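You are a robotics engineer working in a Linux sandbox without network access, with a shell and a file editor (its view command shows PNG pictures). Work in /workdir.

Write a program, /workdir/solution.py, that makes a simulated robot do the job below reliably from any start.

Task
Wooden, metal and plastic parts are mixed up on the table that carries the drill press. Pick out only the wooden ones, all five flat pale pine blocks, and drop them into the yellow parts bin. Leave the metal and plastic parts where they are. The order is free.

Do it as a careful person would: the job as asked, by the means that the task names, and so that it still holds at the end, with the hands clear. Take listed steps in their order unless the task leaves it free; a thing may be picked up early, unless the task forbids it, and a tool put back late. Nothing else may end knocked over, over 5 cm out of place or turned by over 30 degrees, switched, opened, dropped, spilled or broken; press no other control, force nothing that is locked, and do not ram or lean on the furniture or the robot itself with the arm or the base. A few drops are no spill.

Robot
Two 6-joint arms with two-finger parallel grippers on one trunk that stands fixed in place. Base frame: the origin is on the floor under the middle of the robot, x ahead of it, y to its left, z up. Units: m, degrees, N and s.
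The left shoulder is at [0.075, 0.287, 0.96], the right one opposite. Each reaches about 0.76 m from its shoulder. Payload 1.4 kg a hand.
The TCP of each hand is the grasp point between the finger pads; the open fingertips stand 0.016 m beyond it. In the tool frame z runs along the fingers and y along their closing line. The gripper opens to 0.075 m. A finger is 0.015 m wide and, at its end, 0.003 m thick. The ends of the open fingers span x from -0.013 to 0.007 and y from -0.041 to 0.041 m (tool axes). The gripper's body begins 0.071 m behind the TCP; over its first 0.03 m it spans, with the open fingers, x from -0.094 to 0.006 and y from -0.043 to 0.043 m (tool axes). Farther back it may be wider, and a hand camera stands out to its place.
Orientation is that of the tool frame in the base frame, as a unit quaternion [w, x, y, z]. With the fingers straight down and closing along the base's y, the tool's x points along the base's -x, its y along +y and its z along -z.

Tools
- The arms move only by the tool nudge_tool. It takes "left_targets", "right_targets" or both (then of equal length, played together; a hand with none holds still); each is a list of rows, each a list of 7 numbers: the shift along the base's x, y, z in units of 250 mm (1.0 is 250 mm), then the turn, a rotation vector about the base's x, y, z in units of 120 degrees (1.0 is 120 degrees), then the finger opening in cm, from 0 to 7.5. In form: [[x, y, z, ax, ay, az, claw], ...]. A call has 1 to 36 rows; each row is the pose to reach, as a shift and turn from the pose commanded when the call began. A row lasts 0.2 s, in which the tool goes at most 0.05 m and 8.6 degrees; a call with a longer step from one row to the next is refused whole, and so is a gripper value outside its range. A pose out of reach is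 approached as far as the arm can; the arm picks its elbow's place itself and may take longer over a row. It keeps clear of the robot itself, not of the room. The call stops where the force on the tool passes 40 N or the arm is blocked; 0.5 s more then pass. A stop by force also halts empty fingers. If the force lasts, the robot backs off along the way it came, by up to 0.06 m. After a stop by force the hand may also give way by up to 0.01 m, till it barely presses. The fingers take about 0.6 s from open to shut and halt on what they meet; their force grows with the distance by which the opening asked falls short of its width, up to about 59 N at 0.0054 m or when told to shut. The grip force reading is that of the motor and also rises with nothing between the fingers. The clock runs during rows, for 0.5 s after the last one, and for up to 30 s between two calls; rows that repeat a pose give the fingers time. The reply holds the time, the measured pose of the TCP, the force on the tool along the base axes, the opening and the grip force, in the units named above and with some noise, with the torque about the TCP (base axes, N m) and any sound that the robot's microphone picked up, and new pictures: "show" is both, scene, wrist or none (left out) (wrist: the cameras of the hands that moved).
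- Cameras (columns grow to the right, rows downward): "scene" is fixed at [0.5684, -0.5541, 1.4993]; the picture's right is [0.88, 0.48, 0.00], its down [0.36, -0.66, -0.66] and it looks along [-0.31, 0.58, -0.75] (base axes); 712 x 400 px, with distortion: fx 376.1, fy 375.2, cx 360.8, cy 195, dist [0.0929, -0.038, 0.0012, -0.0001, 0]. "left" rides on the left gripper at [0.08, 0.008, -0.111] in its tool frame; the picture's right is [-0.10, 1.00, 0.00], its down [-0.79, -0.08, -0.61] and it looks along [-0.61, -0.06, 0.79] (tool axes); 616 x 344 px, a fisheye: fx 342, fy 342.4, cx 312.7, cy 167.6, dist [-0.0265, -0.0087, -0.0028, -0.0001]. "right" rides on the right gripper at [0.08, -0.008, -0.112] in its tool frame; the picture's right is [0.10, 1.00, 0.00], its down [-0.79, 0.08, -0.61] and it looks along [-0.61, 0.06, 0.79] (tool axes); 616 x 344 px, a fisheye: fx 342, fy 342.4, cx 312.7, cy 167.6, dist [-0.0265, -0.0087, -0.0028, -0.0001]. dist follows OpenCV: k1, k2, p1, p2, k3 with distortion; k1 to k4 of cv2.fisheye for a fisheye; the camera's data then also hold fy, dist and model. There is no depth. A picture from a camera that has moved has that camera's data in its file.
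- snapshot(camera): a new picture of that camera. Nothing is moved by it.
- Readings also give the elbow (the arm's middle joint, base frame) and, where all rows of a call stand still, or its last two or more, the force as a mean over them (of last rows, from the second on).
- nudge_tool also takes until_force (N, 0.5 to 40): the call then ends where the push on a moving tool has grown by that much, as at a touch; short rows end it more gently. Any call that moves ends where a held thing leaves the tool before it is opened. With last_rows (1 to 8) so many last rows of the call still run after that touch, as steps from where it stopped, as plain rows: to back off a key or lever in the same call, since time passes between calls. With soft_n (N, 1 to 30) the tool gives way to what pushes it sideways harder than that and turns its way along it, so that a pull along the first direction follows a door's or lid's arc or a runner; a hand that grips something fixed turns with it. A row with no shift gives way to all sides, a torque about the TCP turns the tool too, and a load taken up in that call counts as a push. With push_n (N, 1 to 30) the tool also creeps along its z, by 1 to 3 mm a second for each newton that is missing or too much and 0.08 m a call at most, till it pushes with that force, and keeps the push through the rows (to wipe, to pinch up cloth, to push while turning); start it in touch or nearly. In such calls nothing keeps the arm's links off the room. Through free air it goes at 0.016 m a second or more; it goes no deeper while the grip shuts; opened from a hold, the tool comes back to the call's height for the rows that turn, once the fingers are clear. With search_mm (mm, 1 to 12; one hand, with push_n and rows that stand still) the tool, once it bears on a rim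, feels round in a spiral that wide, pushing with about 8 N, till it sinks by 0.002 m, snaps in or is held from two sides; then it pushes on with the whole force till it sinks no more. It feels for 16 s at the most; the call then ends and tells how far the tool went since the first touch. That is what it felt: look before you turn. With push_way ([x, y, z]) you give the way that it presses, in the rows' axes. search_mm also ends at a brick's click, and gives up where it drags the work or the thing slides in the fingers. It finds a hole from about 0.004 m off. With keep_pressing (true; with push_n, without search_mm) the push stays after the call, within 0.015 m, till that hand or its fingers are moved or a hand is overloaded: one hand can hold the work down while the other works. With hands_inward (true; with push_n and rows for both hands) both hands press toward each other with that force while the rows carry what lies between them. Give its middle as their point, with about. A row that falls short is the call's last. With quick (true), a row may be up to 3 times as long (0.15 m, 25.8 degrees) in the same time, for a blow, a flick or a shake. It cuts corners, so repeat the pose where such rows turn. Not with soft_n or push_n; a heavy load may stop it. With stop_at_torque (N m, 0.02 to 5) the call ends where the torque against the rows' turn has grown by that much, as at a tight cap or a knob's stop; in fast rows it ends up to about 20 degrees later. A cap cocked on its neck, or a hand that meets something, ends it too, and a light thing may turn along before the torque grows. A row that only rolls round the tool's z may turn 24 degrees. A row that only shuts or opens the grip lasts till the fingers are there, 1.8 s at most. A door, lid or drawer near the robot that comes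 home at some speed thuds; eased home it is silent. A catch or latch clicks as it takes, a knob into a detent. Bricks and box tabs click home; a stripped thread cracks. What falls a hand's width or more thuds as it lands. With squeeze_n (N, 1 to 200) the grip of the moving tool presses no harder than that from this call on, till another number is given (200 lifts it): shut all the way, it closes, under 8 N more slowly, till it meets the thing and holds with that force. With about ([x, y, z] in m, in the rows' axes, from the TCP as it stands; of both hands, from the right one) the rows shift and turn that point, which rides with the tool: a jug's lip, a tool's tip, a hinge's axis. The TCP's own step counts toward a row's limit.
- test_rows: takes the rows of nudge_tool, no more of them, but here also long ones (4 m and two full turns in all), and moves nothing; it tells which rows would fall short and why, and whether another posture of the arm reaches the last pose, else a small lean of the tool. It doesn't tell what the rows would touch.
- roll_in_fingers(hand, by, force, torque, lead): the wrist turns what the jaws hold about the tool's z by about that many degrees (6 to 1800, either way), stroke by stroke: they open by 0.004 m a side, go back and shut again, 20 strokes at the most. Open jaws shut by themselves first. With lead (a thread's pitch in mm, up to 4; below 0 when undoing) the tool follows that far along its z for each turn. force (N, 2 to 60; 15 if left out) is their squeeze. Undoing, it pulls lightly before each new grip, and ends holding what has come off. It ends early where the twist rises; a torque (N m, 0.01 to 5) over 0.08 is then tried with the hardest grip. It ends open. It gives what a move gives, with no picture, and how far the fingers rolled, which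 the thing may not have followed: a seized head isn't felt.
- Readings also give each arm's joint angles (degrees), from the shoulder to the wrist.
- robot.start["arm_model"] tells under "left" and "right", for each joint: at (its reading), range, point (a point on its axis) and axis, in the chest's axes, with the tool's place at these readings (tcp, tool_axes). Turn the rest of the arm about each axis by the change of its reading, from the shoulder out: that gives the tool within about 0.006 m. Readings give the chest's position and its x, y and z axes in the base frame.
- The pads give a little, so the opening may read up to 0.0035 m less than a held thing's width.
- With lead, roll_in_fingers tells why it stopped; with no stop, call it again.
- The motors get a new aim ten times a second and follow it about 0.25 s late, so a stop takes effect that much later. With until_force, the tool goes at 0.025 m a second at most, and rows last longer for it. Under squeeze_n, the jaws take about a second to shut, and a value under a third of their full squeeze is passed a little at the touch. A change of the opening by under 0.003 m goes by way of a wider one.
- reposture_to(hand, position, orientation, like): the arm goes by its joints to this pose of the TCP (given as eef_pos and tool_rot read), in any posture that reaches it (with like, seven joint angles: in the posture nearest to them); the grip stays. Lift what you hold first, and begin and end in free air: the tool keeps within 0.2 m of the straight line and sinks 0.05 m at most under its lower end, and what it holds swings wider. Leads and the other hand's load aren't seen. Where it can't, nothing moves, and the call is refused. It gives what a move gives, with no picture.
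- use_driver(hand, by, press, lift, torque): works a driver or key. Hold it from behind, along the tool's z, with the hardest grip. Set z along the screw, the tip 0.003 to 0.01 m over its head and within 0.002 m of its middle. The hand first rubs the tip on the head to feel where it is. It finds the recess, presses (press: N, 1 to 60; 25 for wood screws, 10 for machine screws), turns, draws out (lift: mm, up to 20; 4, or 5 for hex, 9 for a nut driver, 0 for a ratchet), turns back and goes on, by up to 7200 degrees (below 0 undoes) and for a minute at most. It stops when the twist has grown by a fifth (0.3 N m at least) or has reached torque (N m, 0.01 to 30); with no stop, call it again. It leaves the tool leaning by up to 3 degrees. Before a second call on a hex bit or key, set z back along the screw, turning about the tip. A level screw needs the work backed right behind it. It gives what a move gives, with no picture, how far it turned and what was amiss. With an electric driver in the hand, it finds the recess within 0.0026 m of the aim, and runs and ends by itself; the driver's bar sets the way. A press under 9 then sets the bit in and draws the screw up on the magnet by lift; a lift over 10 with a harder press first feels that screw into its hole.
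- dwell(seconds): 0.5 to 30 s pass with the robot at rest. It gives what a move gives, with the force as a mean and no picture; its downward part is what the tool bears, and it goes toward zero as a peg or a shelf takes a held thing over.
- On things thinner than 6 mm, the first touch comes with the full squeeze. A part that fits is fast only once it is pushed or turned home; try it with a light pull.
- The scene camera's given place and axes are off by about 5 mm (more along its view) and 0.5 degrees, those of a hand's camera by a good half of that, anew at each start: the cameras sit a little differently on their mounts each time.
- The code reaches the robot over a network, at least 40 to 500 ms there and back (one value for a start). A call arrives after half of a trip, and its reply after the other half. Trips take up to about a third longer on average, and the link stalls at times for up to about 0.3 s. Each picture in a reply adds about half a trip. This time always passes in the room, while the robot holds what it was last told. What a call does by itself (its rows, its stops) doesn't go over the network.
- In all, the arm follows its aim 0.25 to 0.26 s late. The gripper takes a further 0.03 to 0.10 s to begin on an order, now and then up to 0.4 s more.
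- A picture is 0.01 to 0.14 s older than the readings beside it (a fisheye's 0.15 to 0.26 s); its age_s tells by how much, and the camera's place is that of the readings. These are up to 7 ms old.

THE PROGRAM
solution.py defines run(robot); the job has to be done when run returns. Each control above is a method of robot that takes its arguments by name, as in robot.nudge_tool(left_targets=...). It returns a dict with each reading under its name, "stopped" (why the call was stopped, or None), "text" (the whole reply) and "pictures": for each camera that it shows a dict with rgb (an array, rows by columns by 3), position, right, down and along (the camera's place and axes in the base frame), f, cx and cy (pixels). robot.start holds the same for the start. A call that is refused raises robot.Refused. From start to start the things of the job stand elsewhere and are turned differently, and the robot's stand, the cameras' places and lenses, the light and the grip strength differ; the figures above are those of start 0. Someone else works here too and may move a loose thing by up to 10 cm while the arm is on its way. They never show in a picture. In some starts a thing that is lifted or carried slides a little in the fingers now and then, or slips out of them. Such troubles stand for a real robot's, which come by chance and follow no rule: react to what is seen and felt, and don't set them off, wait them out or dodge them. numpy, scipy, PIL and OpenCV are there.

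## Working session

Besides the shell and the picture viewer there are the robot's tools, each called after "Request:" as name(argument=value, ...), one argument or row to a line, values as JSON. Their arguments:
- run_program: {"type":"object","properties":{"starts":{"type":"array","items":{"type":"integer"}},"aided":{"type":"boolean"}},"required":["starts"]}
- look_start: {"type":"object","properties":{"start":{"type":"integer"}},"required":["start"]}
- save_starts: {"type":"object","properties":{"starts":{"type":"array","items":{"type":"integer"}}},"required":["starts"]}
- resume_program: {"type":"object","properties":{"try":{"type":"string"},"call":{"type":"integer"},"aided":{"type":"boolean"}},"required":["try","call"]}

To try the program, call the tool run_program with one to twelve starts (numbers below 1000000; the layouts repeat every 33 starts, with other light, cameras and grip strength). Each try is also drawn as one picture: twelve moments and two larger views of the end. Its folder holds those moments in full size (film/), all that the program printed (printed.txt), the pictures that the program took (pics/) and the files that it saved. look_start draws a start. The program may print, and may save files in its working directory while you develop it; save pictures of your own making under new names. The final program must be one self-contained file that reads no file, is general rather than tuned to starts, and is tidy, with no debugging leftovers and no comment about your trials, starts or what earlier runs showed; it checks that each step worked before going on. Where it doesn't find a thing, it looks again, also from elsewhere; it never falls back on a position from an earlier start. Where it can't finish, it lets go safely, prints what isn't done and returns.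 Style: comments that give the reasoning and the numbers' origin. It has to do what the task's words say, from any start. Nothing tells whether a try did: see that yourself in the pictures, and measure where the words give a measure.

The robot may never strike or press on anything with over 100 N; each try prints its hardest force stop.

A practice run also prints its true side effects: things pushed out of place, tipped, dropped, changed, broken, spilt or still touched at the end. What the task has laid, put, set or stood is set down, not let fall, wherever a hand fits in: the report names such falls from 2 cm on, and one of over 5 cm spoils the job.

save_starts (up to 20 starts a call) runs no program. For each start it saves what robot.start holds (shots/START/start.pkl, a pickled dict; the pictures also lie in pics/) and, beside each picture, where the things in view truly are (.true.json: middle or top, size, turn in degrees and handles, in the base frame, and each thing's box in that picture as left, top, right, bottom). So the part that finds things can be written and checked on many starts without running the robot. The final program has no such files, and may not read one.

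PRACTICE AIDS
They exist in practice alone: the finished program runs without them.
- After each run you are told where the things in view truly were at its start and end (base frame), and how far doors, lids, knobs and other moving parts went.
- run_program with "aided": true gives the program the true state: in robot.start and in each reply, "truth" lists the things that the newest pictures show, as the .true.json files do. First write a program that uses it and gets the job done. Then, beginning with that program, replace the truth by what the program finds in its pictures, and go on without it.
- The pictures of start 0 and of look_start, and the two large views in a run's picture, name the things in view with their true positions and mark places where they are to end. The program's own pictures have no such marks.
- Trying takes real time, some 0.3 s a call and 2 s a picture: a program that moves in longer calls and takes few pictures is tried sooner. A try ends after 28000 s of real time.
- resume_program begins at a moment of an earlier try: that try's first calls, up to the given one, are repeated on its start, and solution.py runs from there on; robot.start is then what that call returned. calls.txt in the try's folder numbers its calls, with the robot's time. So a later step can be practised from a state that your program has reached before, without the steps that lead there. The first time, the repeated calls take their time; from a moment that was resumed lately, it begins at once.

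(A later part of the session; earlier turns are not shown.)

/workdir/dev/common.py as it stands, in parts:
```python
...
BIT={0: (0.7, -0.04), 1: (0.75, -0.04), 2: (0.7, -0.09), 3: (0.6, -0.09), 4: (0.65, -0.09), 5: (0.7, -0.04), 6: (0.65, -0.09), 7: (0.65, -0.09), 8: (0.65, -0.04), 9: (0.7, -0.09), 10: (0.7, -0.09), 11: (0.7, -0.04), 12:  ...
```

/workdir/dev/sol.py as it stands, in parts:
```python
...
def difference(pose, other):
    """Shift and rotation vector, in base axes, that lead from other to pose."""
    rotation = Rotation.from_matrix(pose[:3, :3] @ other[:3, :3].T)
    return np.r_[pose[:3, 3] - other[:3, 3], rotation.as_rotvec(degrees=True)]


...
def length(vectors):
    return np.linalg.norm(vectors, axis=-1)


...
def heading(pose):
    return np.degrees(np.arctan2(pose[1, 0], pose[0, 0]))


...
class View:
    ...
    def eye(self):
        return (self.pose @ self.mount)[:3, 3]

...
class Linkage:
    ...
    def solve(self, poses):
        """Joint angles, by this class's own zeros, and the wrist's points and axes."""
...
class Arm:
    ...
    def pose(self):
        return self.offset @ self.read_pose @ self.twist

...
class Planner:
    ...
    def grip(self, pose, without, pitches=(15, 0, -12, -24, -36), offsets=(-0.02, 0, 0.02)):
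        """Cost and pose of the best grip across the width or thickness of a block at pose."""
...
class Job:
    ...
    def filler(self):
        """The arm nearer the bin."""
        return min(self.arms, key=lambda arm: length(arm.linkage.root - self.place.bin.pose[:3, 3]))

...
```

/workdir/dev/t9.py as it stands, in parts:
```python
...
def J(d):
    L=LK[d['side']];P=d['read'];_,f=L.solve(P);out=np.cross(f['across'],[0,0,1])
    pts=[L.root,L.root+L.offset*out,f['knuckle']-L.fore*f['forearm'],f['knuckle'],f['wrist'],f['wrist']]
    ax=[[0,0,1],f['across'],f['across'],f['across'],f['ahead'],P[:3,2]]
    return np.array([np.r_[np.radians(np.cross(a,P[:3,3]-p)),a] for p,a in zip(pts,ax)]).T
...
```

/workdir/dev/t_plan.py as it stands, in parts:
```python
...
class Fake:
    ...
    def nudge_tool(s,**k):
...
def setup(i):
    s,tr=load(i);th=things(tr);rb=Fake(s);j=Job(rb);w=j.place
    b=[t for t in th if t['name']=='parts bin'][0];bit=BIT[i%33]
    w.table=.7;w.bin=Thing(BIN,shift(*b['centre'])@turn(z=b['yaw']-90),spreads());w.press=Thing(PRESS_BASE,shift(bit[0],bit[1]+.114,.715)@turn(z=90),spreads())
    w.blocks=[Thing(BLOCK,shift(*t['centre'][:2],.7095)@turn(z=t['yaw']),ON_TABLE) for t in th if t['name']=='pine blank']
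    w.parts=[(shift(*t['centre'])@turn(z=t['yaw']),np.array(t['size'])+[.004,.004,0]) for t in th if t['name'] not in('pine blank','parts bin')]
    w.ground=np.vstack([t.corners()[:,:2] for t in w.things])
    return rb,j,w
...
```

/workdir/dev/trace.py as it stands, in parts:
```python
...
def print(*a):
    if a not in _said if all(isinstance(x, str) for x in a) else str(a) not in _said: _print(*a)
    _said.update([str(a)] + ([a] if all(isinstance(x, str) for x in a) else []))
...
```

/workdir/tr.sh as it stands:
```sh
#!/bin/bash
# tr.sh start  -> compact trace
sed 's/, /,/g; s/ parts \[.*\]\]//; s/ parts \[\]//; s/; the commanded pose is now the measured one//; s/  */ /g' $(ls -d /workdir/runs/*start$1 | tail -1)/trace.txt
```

```bash
cd /workdir/dev; export OPENBLAS_NUM_THREADS=1; cat > t10.py <<'E'
exec(open('t9.py').read().split('A,Bq,C=')[0])
G=[list(g) for key,g in itertools.groupby(sorted(D,key=lambda d:(d['run'],d['side'],d['k'])),lambda d:(d['run'],d['side']))]
for forget in (1,.9,.7,.5):
  for rw in (0,.5,1):
    far,close=[],[]
    for g in G:
        H=np.zeros((6,6));b=np.zeros(6);W=1/np.array([.003]*3+[.6]*3)**2
        for a,n in zip(g,g[1:]):
            e=difference(a['true'],a['read']);Ja=J(a)
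            H=forget*H+Ja.T@(W[:,None]*Ja);b=forget*b+Ja.T@(W*e)
            q=np.linalg.solve(H+np.eye(6)/9,b);res=e-Ja@q
            err=difference(n['true'],n['read'])-J(n)@q-rw*res
            (far if length(difference(a['read'],n['read'])[:3])>.1 else close).append(err)
    print(forget,rw,*[f"{np.sqrt((np.array(X)**2).mean(0))*U} {abs(np.array(X)).max(0)*U}" for X in(far,close)])
E
python t10.py; cd ..; ./tr.sh 101 | cut -c1-210 | sed -n 1,130p
```

```text
231
1 0 [4.2 3.5 3.9 0.6 0.7 0.8] [15.4 10.4 14.7  1.7  1.7  3.4] [3.  2.5 2.1 0.5 0.7 0.6] [10.6  7.8  6.7  2.5  3.6  2.8]
1 0.5 [4.2 3.7 3.9 0.7 0.8 0.9] [15.7 10.1 14.6  1.7  3.3  4. ] [2.5 2.5 1.7 0.5 0.6 0.6] [9.1 8.9 6.4 2.4 3.5 3.1]
1 1 [4.5 4.1 4.2 0.8 1.  1. ] [16.  10.1 14.5  2.4  4.9  4.6] [2.9 2.9 1.9 0.5 0.7 0.8] [14.7 12.   9.1  2.3  3.3  3.3]
0.9 0 [4.2 3.5 3.9 0.6 0.7 0.8] [15.3 10.4 14.9  1.7  2.   3.6] [3.  2.5 2.  0.5 0.7 0.6] [9.8 7.6 6.4 2.5 3.6 2.7]
0.9 0.5 [4.2 3.7 3.9 0.7 0.8 0.9] [15.6 10.1 14.7  1.7  3.6  4.1] [2.6 2.5 1.7 0.5 0.6 0.6] [9.6 9.1 6.6 2.4 3.5 3. ]
0.9 1 [4.5 4.1 4.2 0.8 1.  1. ] [15.9  9.9 14.6  2.2  5.1  4.7] [2.9 2.9 1.9 0.5 0.7 0.8] [14.7 12.   9.1  2.3  3.3  3.3]
0.7 0 [4.3 3.6 3.9 0.6 0.8 0.9] [15.  10.4 15.3  1.7  2.9  4.2] [2.9 2.5 1.9 0.5 0.7 0.6] [9.5 8.2 5.6 2.5 3.5 2.7]
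0.7 0.5 [4.3 3.8 4.  0.7 0.9 0.9] [15.3 10.1 15.1  1.7  4.2  4.5] [2.6 2.5 1.7 0.5 0.6 0.6] [11.3  9.5  7.2  2.4  3.4  3. ]
0.7 1 [4.6 4.1 4.2 0.8 1.  1. ] [15.6  9.8 14.9  2.   5.4  4.8] [2.9 2.9 1.9 0.5 0.7 0.8] [14.7 11.8  9.1  2.3  3.3  3.3]
0.5 0 [4.4 3.8 4.  0.7 0.8 0.9] [14.5 10.4 15.7  1.6  3.9  4.8] [2.8 2.5 1.8 0.5 0.7 0.6] [10.   9.2  6.8  2.4  3.5  2.8]
0.5 0.5 [4.4 4.  4.  0.7 0.9 0.9] [14.8 10.1 15.4  1.8  4.8  4.8] [2.6 2.6 1.7 0.5 0.6 0.6] [12.3  9.9  7.9  2.3  3.4  3.1]
0.5 1 [4.6 4.2 4.1 0.8 1.  1. ] [15.2 11.  15.1  2.   5.8  4.9] [2.9 2.9 1.9 0.6 0.7 0.8] [14.7 11.6  9.1  2.3  3.3  3.3]
 look 0 corr [-3.6 -5.9 -3.4 -2. -2.8 0.4] seen [(357,-262,25),(399,-117,86),(427,5,94),(488,-187,84),(533,-66,66)] kept [] marks [(439,145,1)]
SEARCH []
 5.3 l n16 at [269,407,994,0,0,0] lag [-1,-3,-1] F [-3.2,-1.4,-1.8] w 0.0749 
 8.3 r n11 at [330,-202,975,24,0,-28] lag [0,-2,1] F [3.3,1.2,2.2] w 0.0749 
 look 1 corr [-0.2 -1.3 -1.7 -0.2 0.6 0.1] seen [(533,-66,67),(488,-186,84),(427,6,94)] kept [(357,-262,25),(399,-117,86)] marks [(439,145,1)]
 look 2 corr [-0.1 -1. -1.8 -0.2 0.6 0.1] seen [(533,-66,67),(488,-186,84),(427,6,94)] kept [(357,-262,25),(399,-117,86)] marks [(439,145,1),(702,31,90)]
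PICK ['left',(427,6,94)]
 12.5 r n11 at [267,-409,994,0,0,0] lag [-3,1,0] F [-2.1,1.2,-2.3] w 0.0749 
 17.0 l n18 at [424,31,818,-86,0,-1] lag [-2,2,5] F [-5.4,5.0,0.5] w 0.0749 
 look 3 corr [ 0.5 3.7 -2.2 1.1 -4. 0.1] seen [(399,-117,86),(428,5,94),(488,-186,84)] kept [(533,-66,67),(357,-262,25)] marks [(438,143,1),(702,31,90)]
 19.5 l n 5 at [431,8,759,-86,1,0] lag [4,0,9] F [-0.2,0.5,1.7] w 0.0749 
 20.4 l n 1 at [428,9,747,-86,0,0] lag [3,1,6] F [0.4,-1.2,1.1] w 0.0749 
 look 4 corr [-0.4 0.7 -0.8 0.3 -0.1 -0.3] seen [(428,5,93),(400,-117,86),(533,-65,67)] kept [(488,-186,84),(357,-262,25)] marks [(438,142,0),(702,31,90)]
 22.3 l n 2 at [425,11,739,-87,0,1] lag [1,2,5] F [-2.8,2.5,1.1] w 0.0749 
 23.4 l n 2 at [427,7,733,-87,0,0] lag [0,1,5] F [0.8,0.6,0.8] w 0.0749 
 24.6 l n 2 at [429,6,727,-87,0,0] lag [1,0,6] F [-5.1,4.8,1.1] w 0.0749 
 25.7 l n 2 at [429,7,719,-87,0,-1] lag [3,-2,5] F [1.0,-0.4,0.9] w 0.0749 
 26.8 l n 2 at [428,8,714,-87,0,0] lag [3,-1,6] F [-1.2,0.9,1.1] w 0.0749 
 28.7 l n 2 at [428,8,713,-87,0,0] lag [2,-2,5] F [-2.2,1.5,2.1] w 0.0594 
 30.2 l n 4 at [426,10,740,-87,-1,1] lag [-2,2,-9] F [4.3,-4.1,-1.7] w 0.0594 
 look 5 corr [-0.4 -0.3 -0.3 0. 0.2 -0. ] seen [(533,-65,67)] kept [(400,-117,86),(488,-186,84),(357,-262,25)] marks [(439,143,1),(702,31,90)] held [-5.5 0.1 11.1] -3
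STORE ['left']
SETBACK ('stopped in row 18 (left hand): the held thing left the tool',)
 35.1 l n24 at [404,107,872,-22,0,-19] lag [6,-35,40] F [-2.5,1.9,1.1] w 0.0 stopped in row 18 (left hand): the held thing left the tool {'heard': 'thud','stopped in row 18 (left hand)': 'the held thing left th
RECOVER []
 36.5 l n 2 at [404,108,872,-22,0,-19] lag [0,0,0] F [-2.3,0.7,-0.5] w 0.0099 
 38.0 l n 2 at [404,107,872,-22,0,-19] lag [0,0,0] F [-1.1,1.3,-0.2] w 0.0749 
PICK ['left',(400,-117,86)]
 42.0 l n16 at [405,-53,817,-94,0,-36] lag [1,2,3] F [-4.7,3.8,-0.5] w 0.0749 
 look 6 corr [-1.3 1. 4.1 0.2 -2. -0.4] seen [(357,-262,25),(488,-187,84),(400,-116,86)] kept [(533,-65,67)] marks [(439,143,1),(702,31,90)]
 44.9 l n 7 at [402,-130,756,-95,0,-37] lag [3,-2,5] F [-1.0,2.5,1.1] w 0.0749 
 45.8 l n 1 at [401,-130,754,-94,0,-36] lag [4,-3,8] F [1.2,-0.6,0.9] w 0.0749 
 46.7 l n 1 at [398,-128,749,-94,0,-36] lag [3,-2,6] F [-5.5,5.1,2.8] w 0.0749 
 look 7 corr [-0.2 -0.6 0.1 0.1 0.3 -0.1] seen [(399,-117,86),(357,-261,24),(488,-187,84)] kept [(533,-65,67)] marks [(439,143,1),(702,31,90)]
 48.6 l n 2 at [398,-128,741,-94,0,-36] lag [3,-1,6] F [-4.7,4.6,2.3] w 0.0749 
 49.7 l n 2 at [396,-127,732,-94,-1,-35] lag [1,0,3] F [-2.9,3.0,1.4] w 0.0749 
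 50.9 l n 2 at [399,-130,729,-94,0,-36] lag [3,-2,7] F [0.1,-0.3,1.2] w 0.0749 
 52.0 l n 2 at [395,-126,716,-94,-1,-35] lag [0,0,3] F [-5.1,4.7,2.5] w 0.0749 
 53.1 l n 2 at [401,-131,718,-94,1,-36] lag [3,-2,6] F [0.2,-0.3,0.6] w 0.0749 
 55.0 l n 2 at [401,-132,718,-94,1,-36] lag [3,-2,6] F [1.3,-0.5,1.9] w 0.0591 
 56.5 l n 4 at [396,-125,739,-94,-1,-35] lag [-2,4,-11] F [0.6,-1.7,-1.4] w 0.0591 
 look 8 corr [-0.2 0.3 -0.7 0. 0.3 0.1] seen [(489,-186,84),(533,-66,67)] kept [(357,-261,24)] marks [(439,143,1),(702,31,90)] held [17. -0.4 -1.5] -27
STORE ['left']
 62.8 l n24 at [413,141,827,0,0,-24] lag [0,-2,0] F [2.4,-1.7,1.0] w 0.0591 
 look 9 corr [ 1.2 -1.6 4.3 -4.2 -1.6 0.4] seen [(533,-66,67),(489,-187,85),(719,-501,119)] kept [(357,-261,24)] marks [(439,144,0),(702,31,90)] held [20.5 -0.4 1.7] -36
 64.5 l n 1 at [412,147,827,1,0,-28] lag [-1,1,-6] F [4.4,-2.0,-1.8] w 0.0591 
 65.4 l n 1 at [413,143,834,0,0,-33] lag [-1,0,-5] F [2.5,-1.3,-2.6] w 0.0591 
 66.3 l n 1 at [413,145,832,0,0,-36] lag [-1,0,-5] F [5.1,-3.7,-1.5] w 0.0591 
 67.5 l n 2 at [414,144,823,0,-1,-37] lag [1,-1,3] F [-0.9,1.3,2.1] w 0.0591 
 68.6 l n 2 at [407,146,796,0,0,-36] lag [-1,1,2] F [-0.8,1.3,1.7] w 0.0591 
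 69.7 l n 2 at [409,143,781,0,0,-36] lag [1,-1,3] F [1.9,-0.4,1.4] w 0.0591 
 70.8 l n 2 at [405,145,762,0,0,-36] lag [1,0,3] F [0.5,0.1,0.6] w 0.0591 
 72.0 l n 2 at [404,145,744,0,0,-36] lag [1,1,2] F [0.3,0.8,2.0] w 0.0591 
 73.1 l n 2 at [401,144,726,0,0,-36] lag [1,0,1] F [0.3,1.1,0.9] w 0.0591 
 74.8 l n 2 at [402,144,727,0,0,-37] lag [2,0,2] F [0.4,-0.6,1.2] w 0.0693 
 76.9 l n 7 at [411,145,826,0,0,-36] lag [-2,1,-6] F [-0.5,-1.7,-2.3] w 0.0693 
 78.2 l n 2 at [411,145,827,0,0,-35] lag [-2,1,-6] F [0.6,0.2,-1.9] w 0.0749 
 look 10 corr [-0.1 0.5 2.4 -0. -0.4 0.1] seen [(489,-187,85),(534,-68,67)] kept [(719,-501,119),(357,-261,24)] marks [(438,145,0),(702,31,90)]
SLIDE ['left',(534,-68,67)]
 81.9 l n10 at [472,-12,831,-40,0,-45] lag [1,2,1] F [-3.4,2.8,0.7] w 0.0749 
 look 11 corr [-1.2 2.9 -0.2 1.3 -1.4 0.4] seen [(489,-187,84),(535,-68,67),(358,-262,24)] kept [(719,-501,119)] marks [(437,145,0),(702,31,90)]
 84.4 l n 2 at [471,-10,831,-40,2,-45] lag [1,2,1] F [-1.7,1.4,0.9] w 0.0 
 86.6 l n 7 at [529,-61,752,-40,1,-46] lag [3,0,7] F [0.2,1.0,2.1] w 0.0 
 87.6 l n 1 at [525,-60,741,-40,0,-45] lag [1,1,4] F [-4.1,4.3,3.0] w 0.0 
 88.5 l n 1 at [525,-61,742,-40,0,-45] lag [-1,1,1] F [-4.9,3.6,1.2] w 0.0 
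 89.4 l n 1 at [526,-61,743,-40,0,-45] lag [-1,1,0] F [-3.0,2.2,0.0] w 0.0 
 90.5 l n 2 at [529,-64,730,-40,0,-46] lag [2,-2,8] F [-5.2,3.9,3.3] w 0.0 
 92.3 l n 5 at [518,-71,729,-40,0,-48] lag [11,-6,7] F [4.3,-2.6,-0.9] w 0.0 
 94.3 l n 6 at [480,-62,720,-40,0,-44] lag [3,0,-2] F [-3.0,3.4,0.8] w 0.0 
 95.9 l n 4 at [463,-68,712,-40,0,-44] lag [-2,3,-10] F [3.4,-2.8,-1.9] w 0.0 
 97.4 l n 4 at [448,-74,713,-40,0,-46] lag [-1,2,-9] F [2.6,-2.6,-2.9] w 0.0 
 98.6 l n 2 at [449,-73,742,-40,0,-46] lag [1,1,-7] F [1.2,-1.1,-2.4] w 0.0 
 101.2 l n 9 at [393,-16,826,-40,0,-45] lag [2,-2,-4] F [2.7,-2.6,-1.8] w 0.0 
 102.8 l n 2 at [392,-14,825,-40,0,-45] lag [0,0,-5] F [1.1,-1.8,-0.7] w 0.0749 
 look 12 corr [ 0. -1. -1.5 -0.6 0.2 -0.8] seen [(358,-260,24),(489,-185,84),(533,-66,66)] kept [] marks [(437,143,1),(702,31,90)]
SLIDE ['left',(533,-66,66)]
 106.3 l n 9 at [438,-66,832,-1,-1,-45] lag [1,0,2] F [-3.0,5.1,0.3] w 0.0749 
 look 13 corr [ 0.7 -0.5 -1. -2.3 1.4 0.2] seen [(533,-66,66),(488,-184,84)] kept [(358,-260,24)] marks [(437,143,1),(702,31,90)]
 108.5 l n 2 at [438,-66,831,0,-3,-44] lag [1,0,2] F [-0.7,2.3,0.9] w 0.0 
 110.7 l n 7 at [520,-66,747,-1,0,-45] lag [-1,0,2] F [-4.6,4.4,0.4] w 0.0 
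 111.8 l n 1 at [522,-68,747,0,0,-45] lag [-1,-2,4] F [1.5,-2.6,-0.1] w 0.0 
 112.7 l n 1 at [524,-69,747,0,0,-46] lag [2,-4,6] F [0.4,-1.1,1.0] w 0.0 
 113.7 l n 1 at [523,-66,745,0,0,-45] lag [2,-3,7] F [0.3,-2.2,0.6] w 0.0 
 114.8 l n 2 at [523,-67,729,0,0,-45] lag [4,-4,14] F [-5.1,4.0,4.3] w 0.0 
 116.5 l n 5 at [513,-73,728,0,-1,-47] lag [15,-7,13] F [4.6,-3.1,1.0] w 0.0 
 118.7 l n 7 at [472,-63,715,0,2,-44] lag [4,1,0] F [1.3,-1.7,-0.6] w 0.0 
 120.2 l n 4 at [461,-71,711,0,0,-45] lag [3,3,-4] F [2.3,-4.0,-2.5] w 0.0 
 121.9 l n 5 at [443,-77,711,0,0,-46] lag [4,2,-4] F [3.6,-3.9,-1.7] w 0.0 
 123.2 l n 3 at [444,-76,740,0,0,-45] lag [1,1,-7] F [2.8,-2.4,-3.1] w 0.0 
 125.9 l n 9 at [384,-76,823,-1,0,-45] lag [2,-2,-6] F [2.6,-3.6,-1.4] w 0.0 
 127.4 l n 2 at [382,-73,822,0,1,-44] lag [0,0,-7] F [1.4,-3.0,-1.2] w 0.0749 
 look 14 corr [-1.5 -0.8 -1.1 -0.3 0. -0.1] seen [(489,-185,84),(359,-260,24),(534,-66,65)] kept [] marks [(438,144,1),(702,31,90)]
SLIDE ['left',(534,-66,65)]
 130.2 l n 6 at [444,-32,823,-20,0,-44] lag [0,1,-6] F [3.3,-4.1,-0.6] w 0.0749 
 look 15 corr [ 1.2 1.4 1.1 0.7 -1.4 -0.3] seen [(489,-185,84),(534,-66,65),(359,-260,24)] kept [] marks [(437,143,0),(702,31,90)]
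 132.7 l n 2 at [444,-31,824,-20,1,-45] lag [0,1,-7] F [1.8,-2.7,-1.7] w 0.0 
 134.9 l n 7 at [523,-65,748,-20,0,-45] lag [0,-3,3] F [-1.5,1.0,0.8] w 0.0 
 135.9 l n 1 at [524,-64,748,-20,0,-45] lag [1,-4,6] F [-3.9,2.5,2.3] w 0.0 
 136.8 l n 1 at [523,-63,746,-20,0,-45] lag [2,-4,8] F [2.0,-1.0,0.9] w 0.0 
 137.9 l n 2 at [524,-65,727,-20,0,-46] lag [3,-6,13] F [-5.4,3.6,3.9] w 0.0 
 139.7 l n 5 at [515,-68,727,-20,-1,-48] lag [14,-8,13] F [3.8,-3.5,1.1] w 0.0 
 141.8 l n 7 at [473,-61,714,-20,1,-43] lag [4,-1,0] F [1.8,-2.0,-1.0] w 0.0 
 143.4 l n 4 at [463,-65,709,-19,0,-45] lag [4,4,-5] F [3.7,-1.4,-2.5] w 0.0 
 145.1 l n 5 at [442,-75,709,-20,0,-46] lag [3,1,-5] F [2.9,-3.7,-2.7] w 0.0 
 146.5 l n 3 at [442,-74,738,-20,0,-46] lag [1,1,-7] F [1.5,-2.3,-2.2] w 0.0 
 149.1 l n 9 at [374,-39,824,-21,0,-45] lag [1,1,-5] F [2.5,0.1,-1.6] w 0.0 
 150.6 l n 2 at [373,-37,824,-20,0,-44] lag [0,2,-6] F [0.9,-1.4,-1.5] w 0.0746 
 look 16 corr [-0.2 -0.7 -0.9 0.1 -0.3 0.2] seen [(489,-185,84),(359,-258,23),(536,-68,63)] kept [] marks [(437,143,0),(702,31,90)]
SLIDE ['left',(536,-68,63)]
 153.4 l n 6 at [446,-35,832,-20,0,-46] lag [0,0,2] F [-3.6,3.2,0.7] w 0.0746 
 look 17 corr [ 0.1 0.4 0.1 -0.2 -0.2 -0.7] seen [(490,-186,84),(535,-68,64),(360,-259,24)] kept [] marks [(437,143,0),(702,31,90)]
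 155.6 l n 2 at [447,-35,832,-21,0,-46] lag [0,0,2] F [-3.1,3.6,-0.4] w 0.0 
 157.8 l n 7 at [522,-64,746,-20,0,-45] lag [-2,0,2] F [-4.6,3.7,1.7] w 0.0 
 158.8 l n 1 at [527,-67,747,-20,0,-45] lag [0,-3,4] F [-6.7,5.6,2.0] w 0.0 
 159.7 l n 1 at [527,-64,744,-20,0,-45] lag [2,-3,3] F [1.3,-2.2,1.0] w 0.0 
 160.7 l n 1 at [523,-64,741,-20,0,-45] lag [0,-3,0] F [4.1,-2.7,-2.1] w 0.0 
 161.7 l n 1 at [523,-62,740,-20,0,-44] lag [-1,-1,-5] F [-1.0,0.9,-0.9] w 0.0 
 162.8 l n 2 at [528,-67,734,-20,0,-46] lag [3,-4,8] F [-0.7,-0.2,1.1] w 0.0 
 164.5 l n 5 at [512,-68,727,-20,0,-47] lag [7,-4,1] F [4.8,-3.7,-1.1] w 0.0 
 166.5 l n 6 at [488,-68,727,-19,0,-46] lag [8,-1,1] F [4.5,-3.2,-1.5] w 0.0 
 168.2 l n 5 at [457,-68,717,-20,0,-44] lag [-2,3,-9] F [1.4,-0.2,-0.8] w 0.0 
 169.6 l n 3 at [447,-72,717,-20,0,-46] lag [-2,3,-9] F [2.6,-1.5,-2.2] w 0.0 
 170.7 l n 2 at [446,-71,746,-20,0,-45] lag [-1,1,-7] F [0.1,0.2,-2.1] w 0.0 
 173.3 l n 9 at [378,-44,826,-21,0,-45] lag [3,-4,-4] F [3.5,-3.1,-0.9] w 0.0 
 174.9 l n 2 at [377,-43,825,-21,0,-45] lag [1,-3,-5] F [2.6,-2.4,-1.2] w 0.0749 
 look 18 corr [ 0.5 -0.6 -0.9 0.1 0.1 0.5] seen [(490,-185,84),(359,-258,23),(530,-68,63)] kept [] marks [(437,142,0),(702,31,90)]
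SLIDE ['left',(530,-68,63)]
 177.7 l n 6 at [438,-37,833,-20,0,-45] lag [-1,-2,3] F [-4.4,3.6,0.3] w 0.0749 
 look 19 corr [ 0.1 0.4 0.6 -0.3 -0.2 -0.7] seen [(490,-186,84),(529,-68,64),(360,-258,23)] kept [] marks [(437,142,0),(702,31,90)]
 180.1 l n 2 at [438,-37,833,-21,0,-46] lag [-1,-2,3] F [-4.1,1.7,-0.5] w 0.0 
```

```bash
cd /workdir; ls runs/008_start101; grep -n -E " (8[5-9]|9[0-2])\.[0-9]" runs/008_start101/calls.txt | cut -c1-200 | head -20; head -5 runs/008_start101/calls.txt | cut -c1-200; ls runs/008_start101/film
```

```text
calls.txt
film
film.png
log.pkl
pics
printed.txt
solution.py
trace.txt
53:53 86.6 s nudge_tool
54:54 87.6 s nudge_tool
55:55 88.5 s nudge_tool
56:56 89.4 s nudge_tool
57:57 90.5 s nudge_tool
58:58 92.3 s nudge_tool
1 5.3 s nudge_tool
2 8.3 s nudge_tool
3 8.6 s snapshot
4 12.5 s nudge_tool
5 17.0 s nudge_tool
00_0s.png
01_25s.png
02_63s.png
03_88s.png
04_115s.png
05_165s.png
06_206s.png
07_287s.png
08_355s.png
09_441s.png
10_605s.png
11_655s.png
```

```bash
cd /workdir; cat > solution.py <<'E'
import numpy as np
def run(robot):
    def go(rows, **k):
        r = robot.nudge_tool(left_targets=[[x/.25, y/.25, z/.25, 0, 0, 0, 0] for x, y, z in rows], **k)
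        print(rows[-1], k, '->', r['time'], r['left_eef_pos'], r['left_contact_force'], r['stopped'], {a: b for a, b in r.items() if not a.startswith(('left_', 'right_', 'chest')) and a not in ('text', 'time', 'pictures', 'stopped','truth')})
        return r
    print(robot.start['left_eef_pos'])
    r = go([(0, 0, 0)] * 8, push_n=3, push_way=[0, 0, -1])
    print(r['text'])
    go([(0, 0, 0)] * 2)
    go([(0, 0, 0)] * 8, push_n=3, push_way=[0, 0, -1])
    go([(-.004 * i, 0, 0) for i in range(1, 10)], push_n=3, push_way=[0, 0, -1])
    go([(-.004 * i, 0, 0) for i in range(1, 10)], push_n=3, push_way=[0, 0, -1])
    go([(0, 0, 0)] * 2)
    for i in range(5): go([(0, 0, .01)])
    for i in range(2): go([(0, 0, -.01)])
E
```

```text
(no output)
```

Request:
resume_program(
  try="008_start101",
  call=56,
  aided=true,
)

```text
start 101: the program ran to its end; ended at 109 s after 13 calls; force stops 0; side effects: drill block on the floor; picture: runs/009_start101/film.png
truly, at the start (base frame, m): pine blank middle [0.357, -0.263, 0.709], turned 24.0 degrees; parts bin middle [0.44, 0.14, 0.745], turned 90.0 degrees; pine blank middle [0.429, 0.001, 0.709], turned 93.0 degrees; pine blank middle [0.4, -0.12, 0.709], turned 85.0 degrees; pine blank middle [0.488, -0.19, 0.709], turned -96.0 degrees; pine blank middle [0.533, -0.071, 0.709], turned 66.0 degrees; battery connector middle [0.33, -0.07, 0.708], turned 90.0 degrees; sprocket middle [0.33, -0.17, 0.707], turned 90.0 degrees; wheel hub middle [0.62, -0.25, 0.709], turned 90.0 degrees
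truly, at the end (base frame, m): pine blank middle [0.357, -0.263, 0.709], turned 24.0 degrees; parts bin middle [0.44, 0.14, 0.745], turned 90.0 degrees; pine blank middle [0.513, -0.311, 0.009], turned -47.0 degrees; pine blank middle [0.388, 0.145, 0.713], turned -180.0 degrees; pine blank middle [0.488, -0.19, 0.709], turned -96.0 degrees; pine blank middle [0.534, -0.072, 0.709], turned 66.0 degrees; battery connector middle [0.33, -0.071, 0.708], turned 90.0 degrees; sprocket middle [0.33, -0.17, 0.707], turned 90.0 degrees; wheel hub middle [0.62, -0.25, 0.709], turned 90.0 degrees
truly, parts that move: drill bit turns from 0 (shut) to 360 (open) degrees: 0 at the start, 0 to 0 on the way, 0 at the end
.1
right_joint angles: [-23.8, 1.5, 0.0, 99.0, 80.4, 89.0, -25.2]
right_elbow: [0.085, -0.311, 1.224]
left joints allow a turn about the tool's z of: [110.0, -120.0]
chest position: [0.0, -0.0, 0.9601]
chest axes: [[1.0, 0.0, 0.0], [0.0, 1.0, 0.0], [0.0, 0.0, 1.0]]
(0, 0, 0) {} -> 92.9 [0.5347, -0.0647, 0.7259] [-4.3, 2.9, 2.5] None {"left joints allow a turn about the tool's z of": [110.0, -120.0]}
(0, 0, 0) {'push_n': 3, 'push_way': [0, 0, -1]} -> 95.2 [0.5443, -0.072, 0.7246] [-3.0, 2.7, 4.1] None {"left joints allow a turn about the tool's z of": [110.0, -120.0]}
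(-0.036000000000000004, 0, 0) {'push_n': 3, 'push_way': [0, 0, -1]} -> 97.8 [0.5326, -0.0892, 0.7212] [4.2, -2.8, 3.9] None {"left joints allow a turn about the tool's z of": [120.0, -120.0]}
(-0.036000000000000004, 0, 0) {'push_n': 3, 'push_way': [0, 0, -1]} -> 100.8 [0.5137, -0.1049, 0.7254] [1.3, -1.9, -0.3] stopped in row 9 (left hand): the arm was blocked (hand on something outside); the commanded pose is now the measured one {"left joints allow a turn about the tool's z of": [120.0, -110.0], 'stops so far': 1, 'stopped in row 9 (left hand)': 'the arm was blocked (hand on something outside); the commanded pose is now the measured one'}
(0, 0, 0) {} -> 101.9 [0.5116, -0.1028, 0.7222] [0.7, -0.1, 0.1] None {"left joints allow a turn about the tool's z of": [120.0, -110.0], 'stops so far': 1}
(0, 0, 0.01) {} -> 102.9 [0.5093, -0.1, 0.722] [3.0, -2.4, -4.1] None {"left joints allow a turn about the tool's z of": [120.0, -110.0], 'stops so far': 1}
(0, 0, 0.01) {} -> 103.8 [0.5094, -0.1009, 0.732] [4.9, -3.3, -5.3] None {"left joints allow a turn about the tool's z of": [120.0, -110.0], 'stops so far': 1}
(0, 0, 0.01) {} -> 104.7 [0.5094, -0.1002, 0.7424] [5.4, -3.8, -4.8] None {"left joints allow a turn about the tool's z of": [120.0, -110.0], 'stops so far': 1}
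(0, 0, 0.01) {} -> 105.6 [0.5091, -0.1006, 0.7519] [3.2, -2.8, -3.4] None {"left joints allow a turn about the tool's z of": [120.0, -110.0], 'stops so far': 1}
(0, 0, 0.01) {} -> 106.6 [0.5101, -0.1007, 0.7635] [5.7, -5.3, -4.2] None {"left joints allow a turn about the tool's z of": [120.0, -110.0], 'stops so far': 1}
(0, 0, -0.01) {} -> 107.5 [0.511, -0.1019, 0.7646] [1.0, 0.6, 1.7] None {"left joints allow a turn about the tool's z of": [120.0, -110.0], 'stops so far': 1}
(0, 0, -0.01) {} -> 108.4 [0.5099, -0.0994, 0.7524] [-3.8, 3.5, 3.7] None {"left joints allow a turn about the tool's z of": [120.0, -110.0], 'stops so far': 1}
```

```bash
cd /workdir; cat > solution.py <<'E'
def run(robot):
    def show(r): print(r.get('time'), [(t['centre'], t.get('yaw'), t.get('size')) for t in r['truth'] if t['name'] == 'pine blank'] if isinstance(r['truth'], list) else r['truth'])
    print(robot.start['text'][:600])
    for i in range(4): show(robot.snapshot(camera='scene'))
E
cd dev; export OPENBLAS_NUM_THREADS=1; cat > t11.py <<'E'
from t_plan import *
for i in range(20):
    rb,j,w=setup(i)
    print(i,'bin',(w.bin.pose[:2,3]*100).round(),round(heading(w.bin.pose)),'bit',BIT[i],j.filler.side,' '.join(f"({b.pose[0,3]*100:.0f},{b.pose[1,3]*100:.0f},{heading(b.pose)%180:.0f})"+'/'.join(f'{p.grip(b.pose,b)[0]:.1f}' for p in j.plan.values()) for b in w.blocks), len(w.parts))
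E
python t11.py
```

```text
0 bin [44. 19.] 0 bit (0.7, -0.04) left (35,-24,172)inf/0.0 (45,5,136)0.3/1.4 (40,-7,85)0.5/0.3 (50,-22,79)inf/0.1 (50,-7,9)0.5/0.3 3
1 bin [50. 16.] -175 bit (0.75, -0.04) left (39,-19,5)inf/1.6 (45,2,93)0.3/0.6 (45,-8,85)0.9/0.5 (55,-20,71)inf/0.1 (54,-8,91)inf/0.8 2
2 bin [44. 14.] 0 bit (0.7, -0.09) left (36,-26,24)inf/0.0 (43,0,93)0.2/0.1 (40,-12,85)0.7/0.3 (49,-19,84)inf/0.2 (53,-7,66)inf/inf 3
3 bin [39. 13.] 0 bit (0.6, -0.09) left (43,-28,85)inf/0.1 (33,2,0)inf/inf (35,-13,85)0.7/0.3 (46,-13,13)1.7/inf (46,-2,104)inf/inf 3
4 bin [41. 11.] 0 bit (0.65, -0.09) left (48,-29,14)inf/0.2 (36,-0,177)inf/inf (37,-15,85)0.7/0.3 (48,-20,0)inf/0.6 (48,-8,40)inf/0.9 3
5 bin [44. 18.] 0 bit (0.7, -0.04) left (39,-22,54)inf/0.0 (40,2,93)0.3/0.3 (40,-8,85)0.5/0.3 (52,-18,50)inf/0.3 (49,-2,70)inf/1.5 3
6 bin [37. 12.] 11 bit (0.65, -0.09) left (33,-27,110)0.5/0.0 (35,-3,93)0.3/0.6 (35,-13,85)0.6/0.3 (47,-24,23)inf/0.3 (46,-7,159)0.3/0.3 3
7 bin [40. 11.] -143 bit (0.65, -0.09) left (32,-29,0)inf/0.3 (35,-8,93)0.3/0.3 (35,-18,85)1.0/0.3 (47,-25,151)inf/0.5 (46,-14,177)0.6/0.3 3
8 bin [35. 19.] -170 bit (0.65, -0.04) left (30,-23,11)inf/0.4 (35,2,93)0.4/0.3 (38,-11,98)0.1/0.0 (46,-22,19)inf/0.2 (46,3,60)0.3/0.9 3
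9 bin [41.  8.] -178 bit (0.7, -0.09) left (40,-27,90)inf/0.0 (40,-7,93)1.2/1.0 (40,-17,85)1.1/0.3 (52,-23,109)inf/0.4 (48,-9,97)inf/1.0 2
10 bin [42.  9.] -177 bit (0.7, -0.09) left (40,-28,90)inf/0.0 (39,-3,178)inf/inf (43,-16,59)inf/0.0 (50,-29,77)inf/0.0 (54,-9,69)inf/inf 2
11 bin [43. 16.] 7 bit (0.7, -0.04) left (42,-25,166)inf/0.0 (43,0,93)0.8/0.6 (43,-10,85)0.7/0.3 (53,-21,50)inf/0.2 (53,-1,163)0.5/0.4 3
12 bin [45. 16.] -11 bit (0.7, -0.04) left (43,-24,168)inf/0.2 (38,0,13)0.1/0.1 (40,-13,85)0.7/0.3 (55,-16,124)inf/1.6 (51,-4,123)inf/1.9 3
13 bin [44. 18.] -20 bit (0.7, -0.04) left (40,-22,90)2.1/0.2 (42,-1,98)0.2/0.1 (40,-12,85)0.7/0.5 (50,-18,178)inf/0.3 (53,-3,62)inf/inf 3
14 bin [44. 18.] 0 bit (0.7, -0.04) left (47,-23,144)inf/0.0 (38,6,12)inf/inf (40,-8,85)0.4/0.3 (51,-13,0)inf/1.3 (50,-3,38)inf/0.4 3
15 bin [49. 18.] 0 bit (0.75, -0.04) left (40,-25,8)inf/0.0 (41,4,2)inf/inf (45,-8,85)0.9/0.3 (57,-12,69)inf/inf (56,2,18)0.3/0.3 2
16 bin [49. 18.] 0 bit (0.75, -0.04) left (46,-19,102)1.0/0.0 (39,5,166)1.6/2.1 (45,-8,85)0.7/0.3 (56,-10,103)inf/inf (56,5,174)inf/inf 2
17 bin [40. 16.] -10 bit (0.7, -0.04) left (40,-22,90)2.0/0.2 (34,1,160)0.4/0.4 (40,-12,85)0.7/0.3 (49,-23,77)inf/0.3 (51,-1,4)0.3/0.3 3
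18 bin [44. 11.] -6 bit (0.7, -0.09) left (38,-29,9)inf/0.0 (40,-4,93)0.6/0.6 (42,-17,94)0.3/0.0 (55,-26,88)inf/inf (51,-4,144)inf/inf 3
19 bin [41. 17.] -171 bit (0.7, -0.04) left (39,-25,172)inf/0.0 (35,2,3)1.9/3.1 (46,-13,89)1.2/1.2 (54,-17,92)inf/1.0 (52,2,17)0.3/0.3 3
```

```bash
cd /workdir; grep -n -E " 3[0-9]\.[0-9]" runs/008_start101/calls.txt
```

```text
16:16 30.2 s nudge_tool
17:17 30.4 s snapshot
18:18 35.1 s nudge_tool
19:19 36.5 s nudge_tool
20:20 38.0 s nudge_tool
```

Request:
resume_program(
  try="008_start101",
  call=18,
  aided=true,
)

```text
start 101: the program ran to its end; ended at 37 s after 4 calls; force stops 0; side effects: drill block on the floor; picture: runs/010_start101/film.png
truly, at the start (base frame, m): pine blank middle [0.357, -0.263, 0.709], turned 24.0 degrees; parts bin middle [0.44, 0.14, 0.745], turned 90.0 degrees; pine blank middle [0.429, 0.001, 0.709], turned 93.0 degrees; pine blank middle [0.4, -0.12, 0.709], turned 85.0 degrees; pine blank middle [0.488, -0.19, 0.709], turned -96.0 degrees; pine blank middle [0.533, -0.071, 0.709], turned 66.0 degrees; battery connector middle [0.33, -0.07, 0.708], turned 90.0 degrees; sprocket middle [0.33, -0.17, 0.707], turned 90.0 degrees; wheel hub middle [0.62, -0.25, 0.709], turned 90.0 degrees
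truly, at the end (base frame, m): pine blank middle [0.357, -0.263, 0.709], turned 24.0 degrees; parts bin middle [0.44, 0.14, 0.745], turned 90.0 degrees; pine blank middle [0.513, -0.311, 0.009], turned -47.0 degrees; pine blank middle [0.4, -0.12, 0.709], turned 85.0 degrees; pine blank middle [0.488, -0.19, 0.709], turned -96.0 degrees; pine blank middle [0.533, -0.071, 0.709], turned 66.0 degrees; battery connector middle [0.33, -0.071, 0.708], turned 90.0 degrees; drill press cord middle [0.529, 0.355, 0.706]; sprocket middle [0.33, -0.17, 0.707], turned 90.0 degrees; drill press plug middle [0.39, 0.505, 0.772], turned 0.0 degrees
time: 35.1
left_eef_pos: [0.4072, 0.109, 0.8783]
left_tool_rot: [0.145, 0.193, 0.969, -0.05]
left_contact_force: [-2.8, 1.8, 0.3]
left_torque: [0.01, 0.02, 0.05]
left_width: 0.0
left_finger_force: 38.1
left_joint angles: [27.8, 23.7, 0.0, 98.8, 39.8, 89.2, 5.4]
left_elbow: [0.1709, 0.241, 1.2021]
right_eef_pos: [0.2691, -0.4095, 0.9985]
right_tool_rot: [-0.003, -0.012, 1.0, 0.011]
right_contact_force: [-0.3, -0.5, -0.4]
right_torque: [0.04, -0.01, -0.01]
right_width: 0.0749
right_finger_force: 0.1
right_joint angles: [-23.8, 1.5, 0.0, 99.0, 80.3, 89.0, -25.2]
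right_elbow: [0.084, -0.311, 1.224
None [([0.357, -0.263, 0.709], 24.0, [0.09, 0.06, 0.019]), ([0.403, -0.277, 0.079], -32.0, [0.09, 0.06, 0.019]), ([0.4, -0.12, 0.709], 85.0, [0.09, 0.06, 0.019]), ([0.488, -0.19, 0.709], -96.0, [0.09, 0.06, 0.019]), ([0.533, -0.071, 0.709], 66.0, [0.09, 0.06, 0.019])]
None [([0.357, -0.263, 0.709], 24.0, [0.09, 0.06, 0.019]), ([0.507, -0.312, 0.016], -48.0, [0.09, 0.06, 0.019]), ([0.4, -0.12, 0.709], 85.0, [0.09, 0.06, 0.019]), ([0.488, -0.19, 0.709], -96.0, [0.09, 0.06, 0.019]), ([0.533, -0.071, 0.709], 66.0, [0.09, 0.06, 0.019])]
None [([0.357, -0.263, 0.709], 24.0, [0.09, 0.06, 0.019]), ([0.513, -0.311, 0.009], -47.0, [0.09, 0.06, 0.019]), ([0.4, -0.12, 0.709], 85.0, [0.09, 0.06, 0.019]), ([0.488, -0.19, 0.709], -96.0, [0.09, 0.06, 0.019]), ([0.533, -0.071, 0.709], 66.0, [0.09, 0.06, 0.019])]
None [([0.357, -0.263, 0.709], 24.0, [0.09, 0.06, 0.019]), ([0.513, -0.311, 0.009], -47.0, [0.09, 0.06, 0.019]), ([0.4, -0.12, 0.709], 85.0, [0.09, 0.06, 0.019]), ([0.488, -0.19, 0.709], -96.0, [0.09, 0.06, 0.019]), ([0.533, -0.071, 0.709], 66.0, [0.09, 0.06, 0.019])]
```

```bash
cd /workdir/dev; export OPENBLAS_NUM_THREADS=1; python t_plan.py
```

```text
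0: L0.3/-0 (x-53 z2 p-0) L0.5/-12 (x46 z2 p-12) L0.5/-36 (x-53 z30 p-36) R0.1/-24 ->[43 -4] L0.0/-12 (x46 z26 p-6) R0.0/-12 ->[43 -4] L0.0/-12 (x-53 z40 p-12) calls 136 4s in the bin: [3, 2] | 
1: L0.3/-0 (x-53 z11 p-12) L0.9/-24 (x46 z19 p-0) R0.4/15 ->[47 -8] L0.1/-24 (x-53 z21 p-24) R0.1/-24 ->[47 -8] L0.1/-24 (x46 z38 p-0) R1.6/-24 ->[47  0] L0.0/-12 (x-53 z40 p-12) calls 157 4s in the bin: [3, 2] | 
2: L0.2/-0 (x-53 z2 p-0) L0.7/-24 (x46 z15 p-6) SLIDEl[53 -7][-70  -7]/-45 R0.2/-24 ->[43 -4] L0.0/-12 (x-53 z21 p-12) R0.2/-0 ->[ 41 -12] L0.1/-24 (x46 z26 p-18) R0.0/-12 ->[43 -4] L0.0/-12 (x-53 z40 p-12) calls 168 5s in the bin: [3, 2] | 
3: L0.7/-24 (x-53 z11 p-12) L1.7/-36 (x46 z20 p-24) SLIDEl[33  2][ 18 -30]/-0 L0.1/-12 (x-53 z21 p-12) SLIDEl[46 -2][-68 -17]/-45 L1.6/-0 (x46 z34 p-18) R0.1/-24 ->[37 -8] L0.0/-12 (x-53 z40 p-12) calls 138 4s in the bin: [3, 2] | 
4: L0.7/-24 (x-53 z2 p-24) SLIDEl[36  0][ -1 -20]/-0 L1.4/-0 (x46 z44 p-30) R0.9/-36 ->[41 -6] L0.0/-12 (x-53 z21 p-12) R0.6/-36 ->[41 -6] L0.0/-12 (x46 z43 p-30) R0.0/-12 ->[39 -8] L0.0/-12 (x-53 z40 p-12) calls 166 4s in the bin: [3, 2] | 
5: L0.3/-0 (x-53 z2 p-0) L0.5/-12 (x46 z2 p-12) R1.1/-36 ->[43 -2] L0.0/-12 (x-53 z21 p-12) R0.3/-36 ->[43 -2] L0.0/-12 (x46 z26 p-6) R0.0/-12 ->[43 -2] L0.0/-12 (x-53 z40 p-12) calls 157 4s in the bin: [3, 2] | 
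6: L0.3/-0 (x-53 z7 p6) L0.3/-36 (x46 z19 p-12) L0.6/-12 (x-53 z26 p-6) L0.5/-36 (x46 z35 p-30) R0.3/-36 ->[39 -8] L0.0/-12 (x-53 z45 p-6) calls 116 3s in the bin: [3, 2] | 
7: L0.3/-0 (x-53 z11 p-12) L0.6/-36 (x46 z19 p-12) L1.0/-24 (x-53 z21 p-24) R0.5/15 ->[ 37 -10] L0.0/-12 (x46 z26 p-6) R0.3/-0 ->[ 37 -10] L0.0/-12 (x-53 z40 p-12) calls 137 4s in the bin: [3, 2] | 
8: L0.4/-0 (x-53 z11 p-12) L0.3/-36 (x46 z30 p6) L0.1/-24 (x-53 z21 p-24) R0.4/-0 ->[37 -8] L0.0/-12 (x46 z34 p6) R0.2/-24 ->[37 -8] L0.0/-12 (x-53 z40 p-12) calls 137 4s in the bin: [3, 2] | 
9: L1.2/-12 (x-53 z7 p-18) L1.1/-36 (x46 z19 p-12) R0.4/15 ->[ 43 -12] L0.1/-24 (x-53 z21 p-24) R0.4/15 ->[ 43 -12] L0.1/-24 (x46 z38 p-0) R0.0/-12 ->[ 43 -12] L0.1/-24 (x-53 z40 p-24) calls 159 4s in the bin: [3, 2] | 
10: SLIDEl[39 -3][  9 -18]/-0 L1.1/-12 (x-53 z7 p-18) SLIDEl[54 -9][-47  18]/-45 R1.0/-36 ->[49 -6] L0.3/-36 (x46 z19 p-12) R0.0/-12 ->[41 -8] L0.1/-24 (x-53 z21 p-24) R0.0/-12 ->[ 43 -12] L0.1/-24 (x46 z38 p-0) R0.0/-12 ->[ 43 -12] L0.1/-24 (x-53 z40 p-24) calls 199 6s in the bin: [3, 2] | 
11: L0.8/-0 (x-53 z2 p-0) L0.5/-36 (x46 z11 p-24) L0.7/-24 (x-53 z21 p-24) R0.2/-24 ->[45 -2] L0.0/-12 (x46 z26 p-18) R0.0/-12 ->[45 -2] L0.0/-12 (x-53 z40 p-12) calls 137 4s in the bin: [3, 2] | 
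12: L0.1/-24 (x-53 z2 p-24) L0.7/-24 (x46 z11 p-24) SLIDEl[51 -4][-17 -11]/-30 L1.2/-36 (x-53 z21 p-36) R1.6/15 ->[47 -8] L0.1/-24 (x46 z30 p-24) R0.0/-12 ->[43 -4] L0.0/-12 (x-53 z40 p-12) calls 146 4s in the bin: [3, 2] | 
13: L0.2/-0 (x-53 z2 p-0) L0.7/-24 (x46 z7 p-18) SLIDEl[53 -3][-62  33]/-45 L0.3/-0 (x-53 z21 p-0) R0.3/-36 ->[43 -4] L0.0/-12 (x46 z26 p-18) R0.0/-12 ->[ 43 -12] L0.1/-24 (x-53 z40 p-24) calls 148 5s in the bin: [3, 2] | 
14: L0.4/-12 (x-53 z2 p-12) SLIDEl[38  6][ 23 -26]/-0 L0.3/-36 (x46 z19 p-12) R0.4/-36 ->[45  0] L0.0/-12 (x-53 z21 p-12) R0.3/-36 ->[43 -4] L0.0/-12 (x46 z26 p-6) R0.0/-12 ->[43 -4] L0.0/-12 (x-53 z40 p-12) calls 168 5s in the bin: [3, 2] | 
15: L0.3/-36 (x-53 z7 p-30) L0.9/-24 (x46 z20 p-12) SLIDEl[ 57 -12][-69 -11]/-45 R0.1/-24 ->[47 -8] L0.1/-24 (x-53 z21 p-24) R0.0/-12 ->[47 -6] L0.1/-24 (x46 z26 p-18) calls 128 5s Setback: no block can be reached | in the bin: [2, 2] | 
16: L1.6/-0 (x-53 z2 p-0) L0.7/-24 (x46 z20 p-12) L1.0/-36 (x-53 z49 p6) SLIDEl[56  5][ -2 -20]/-45 L0.3/-36 (x46 z30 p-24) SLIDEl[ 56 -10][-49 -11]/-45 L0.5/-36 (x-53 z65 p-0) calls 118 3s in the bin: [3, 2] | 
17: L0.4/-12 (x-53 z2 p-12) L0.3/-36 (x46 z19 p-12) L0.7/-24 (x-53 z26 p-18) R0.2/-12 ->[ 43 -12] L0.1/-24 (x46 z26 p-18) R0.1/-12 ->[ 41 -12] L0.1/-24 (x-53 z65 p12) calls 137 3s in the bin: [3, 2] | 
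18: L0.6/-0 (x-53 z2 p-0) L0.3/-36 (x46 z11 p-24) SLIDEl[51 -4][-29 -40]/-30 L0.1/-24 (x-53 z21 p-24) SLIDEr[ 55 -26][-20   1]/0 R0.1/-24 ->[ 43 -12] L0.1/-24 (x46 z30 p-24) R0.0/-12 ->[ 43 -10] L0.1/-24 (x-53 z40 p-24) calls 159 4s in the bin: [3, 2] | 
19: L0.3/-36 (x-53 z7 p-30) L1.2/-36 (x46 z27 p-0) SLIDEl[35  2][ 31 -16]/-0 L0.0/-12 (x-53 z21 p-12) R0.3/-36 ->[43 -4] L0.0/-12 (x46 z26 p-6) R0.0/-12 ->[ 41 -12] L0.1/-24 (x-53 z40 p-24) calls 148 4s in the bin: [3, 2] | 
```

```bash
cd /workdir; for s in 101 133; do echo == $s; ./tr.sh $s | grep -B4 -A9 "^SETBACK.*left the tool" | cut -c1-200; done | sed -n 15,100p
```

```text
 look 10 corr [ 0.1 -0.4 -2.9 2. -2. -0.5] seen [(524,-82,91),(430,-71,83)] kept [(379,-191,5),(541,-202,70)] marks [(482,163,-175),(745,77,89)]
 81.8 r n 5 at [525,-82,761,-89,0,15] lag [1,-1,7] F [-5.7,-2.2,0.3] w 0.075 
--
 86.6 r n 2 at [526,-80,734,-89,1,15] lag [3,2,10] F [1.2,0.6,0.7] w 0.075 
 87.7 r n 2 at [523,-81,721,-89,-1,15] lag [2,2,6] F [-8.0,-1.7,2.3] w 0.075 
 88.9 r n 2 at [526,-81,717,-89,0,15] lag [4,3,6] F [2.0,1.1,0.3] w 0.075 
 90.7 r n 2 at [526,-81,717,-89,0,15] lag [4,3,6] F [-1.6,-0.2,1.1] w 0.0592 
SETBACK ('stopped in row 4 (right hand): the held thing left the tool',)
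 93.0 r n 4 at [522,-83,747,-89,-1,15] lag [-3,-1,-7] F [-0.6,-0.5,-0.2] w 0.0 stopped in row 4 (right hand): the held thing left the tool {'stopped in row 4 (right hand)': 'the held thing left the to
RECOVER []
 94.3 r n 2 at [522,-83,747,-89,-1,15] lag [0,0,0] F [0.2,0.4,-0.8] w 0.01 
 95.7 r n 2 at [522,-83,747,-89,-1,15] lag [0,0,0] F [0.3,-0.3,0.4] w 0.075 
PICK ['right',(430,-72,83)]
 105.0 r n39 at [418,-156,813,83,0,-23] lag [-2,0,-5] F [2.6,1.2,-1.6] w 0.075 
 look 12 corr [ 0.7 1.3 1.8 -1. -2.8 -0.2] seen [(429,-73,83),(515,-87,89)] kept [(379,-191,5),(541,-202,70)] marks [(483,164,-175),(745,77,89)]
 107.5 r n 6 at [428,-102,756,83,0,-24] lag [2,-3,2] F [-3.4,-2.1,1.3] w 0.075 
 108.4 r n 1 at [428,-98,756,83,0,-24] lag [4,-2,4] F [-0.8,-1.2,2.6] w 0.075 
--
 318.5 l n 2 at [464,-23,717,20,0,-24] lag [1,-5,6] F [-0.3,-0.8,0.5] w 0.0591 
 320.0 l n 4 at [459,-20,743,20,1,-24] lag [-4,2,-11] F [1.4,0.1,-1.9] w 0.0591 
 look 39 corr [-0.1 0.4 0.1 -0.1 0.1 0.1] seen [] kept [(379,-193,4)] marks [(486,158,-177),(745,77,89)] held [-0.1 0.2 10.7] -23
STORE ['left']
SETBACK ('stopped in row 9 (left hand): the held thing left the tool',)
 322.9 l n14 at [435,45,836,15,1,-22] lag [-17,-111,0] F [-4.3,2.6,-0.1] w 0.0 stopped in row 9 (left hand): the held thing left the tool {'stopped in row 9 (left hand)': 'the held thing left the tool
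RECOVER []
 324.3 l n 2 at [434,44,836,15,1,-22] lag [-1,-1,0] F [-1.2,1.1,-0.5] w 0.01 
 325.7 l n 2 at [434,44,836,15,1,-22] lag [-1,-1,0] F [-0.6,0.9,1.1] w 0.0749 
SLIDE ['left',(379,-193,4)]
 330.1 l n18 at [329,-108,825,-60,0,-44] lag [-2,2,-7] F [2.7,-1.3,-1.2] w 0.0749 
 look 40 corr [-1.2 4.2 -0.3 1.3 -0.8 1.3] seen [(379,-194,4)] kept [] marks [(486,158,-177),(745,77,89)]
 332.2 l n 2 at [327,-104,825,-58,1,-43] lag [-3,1,-7] F [2.0,-1.9,-1.0] w 0.0 
 334.3 l n 7 at [371,-188,750,-40,0,-45] lag [0,-1,2] F [-1.1,1.7,1.6] w 0.0 sed: can't read /workdir/runs/010_start101/trace.txt: No such file or directory
```

View /workdir/runs/010_start101/film.png

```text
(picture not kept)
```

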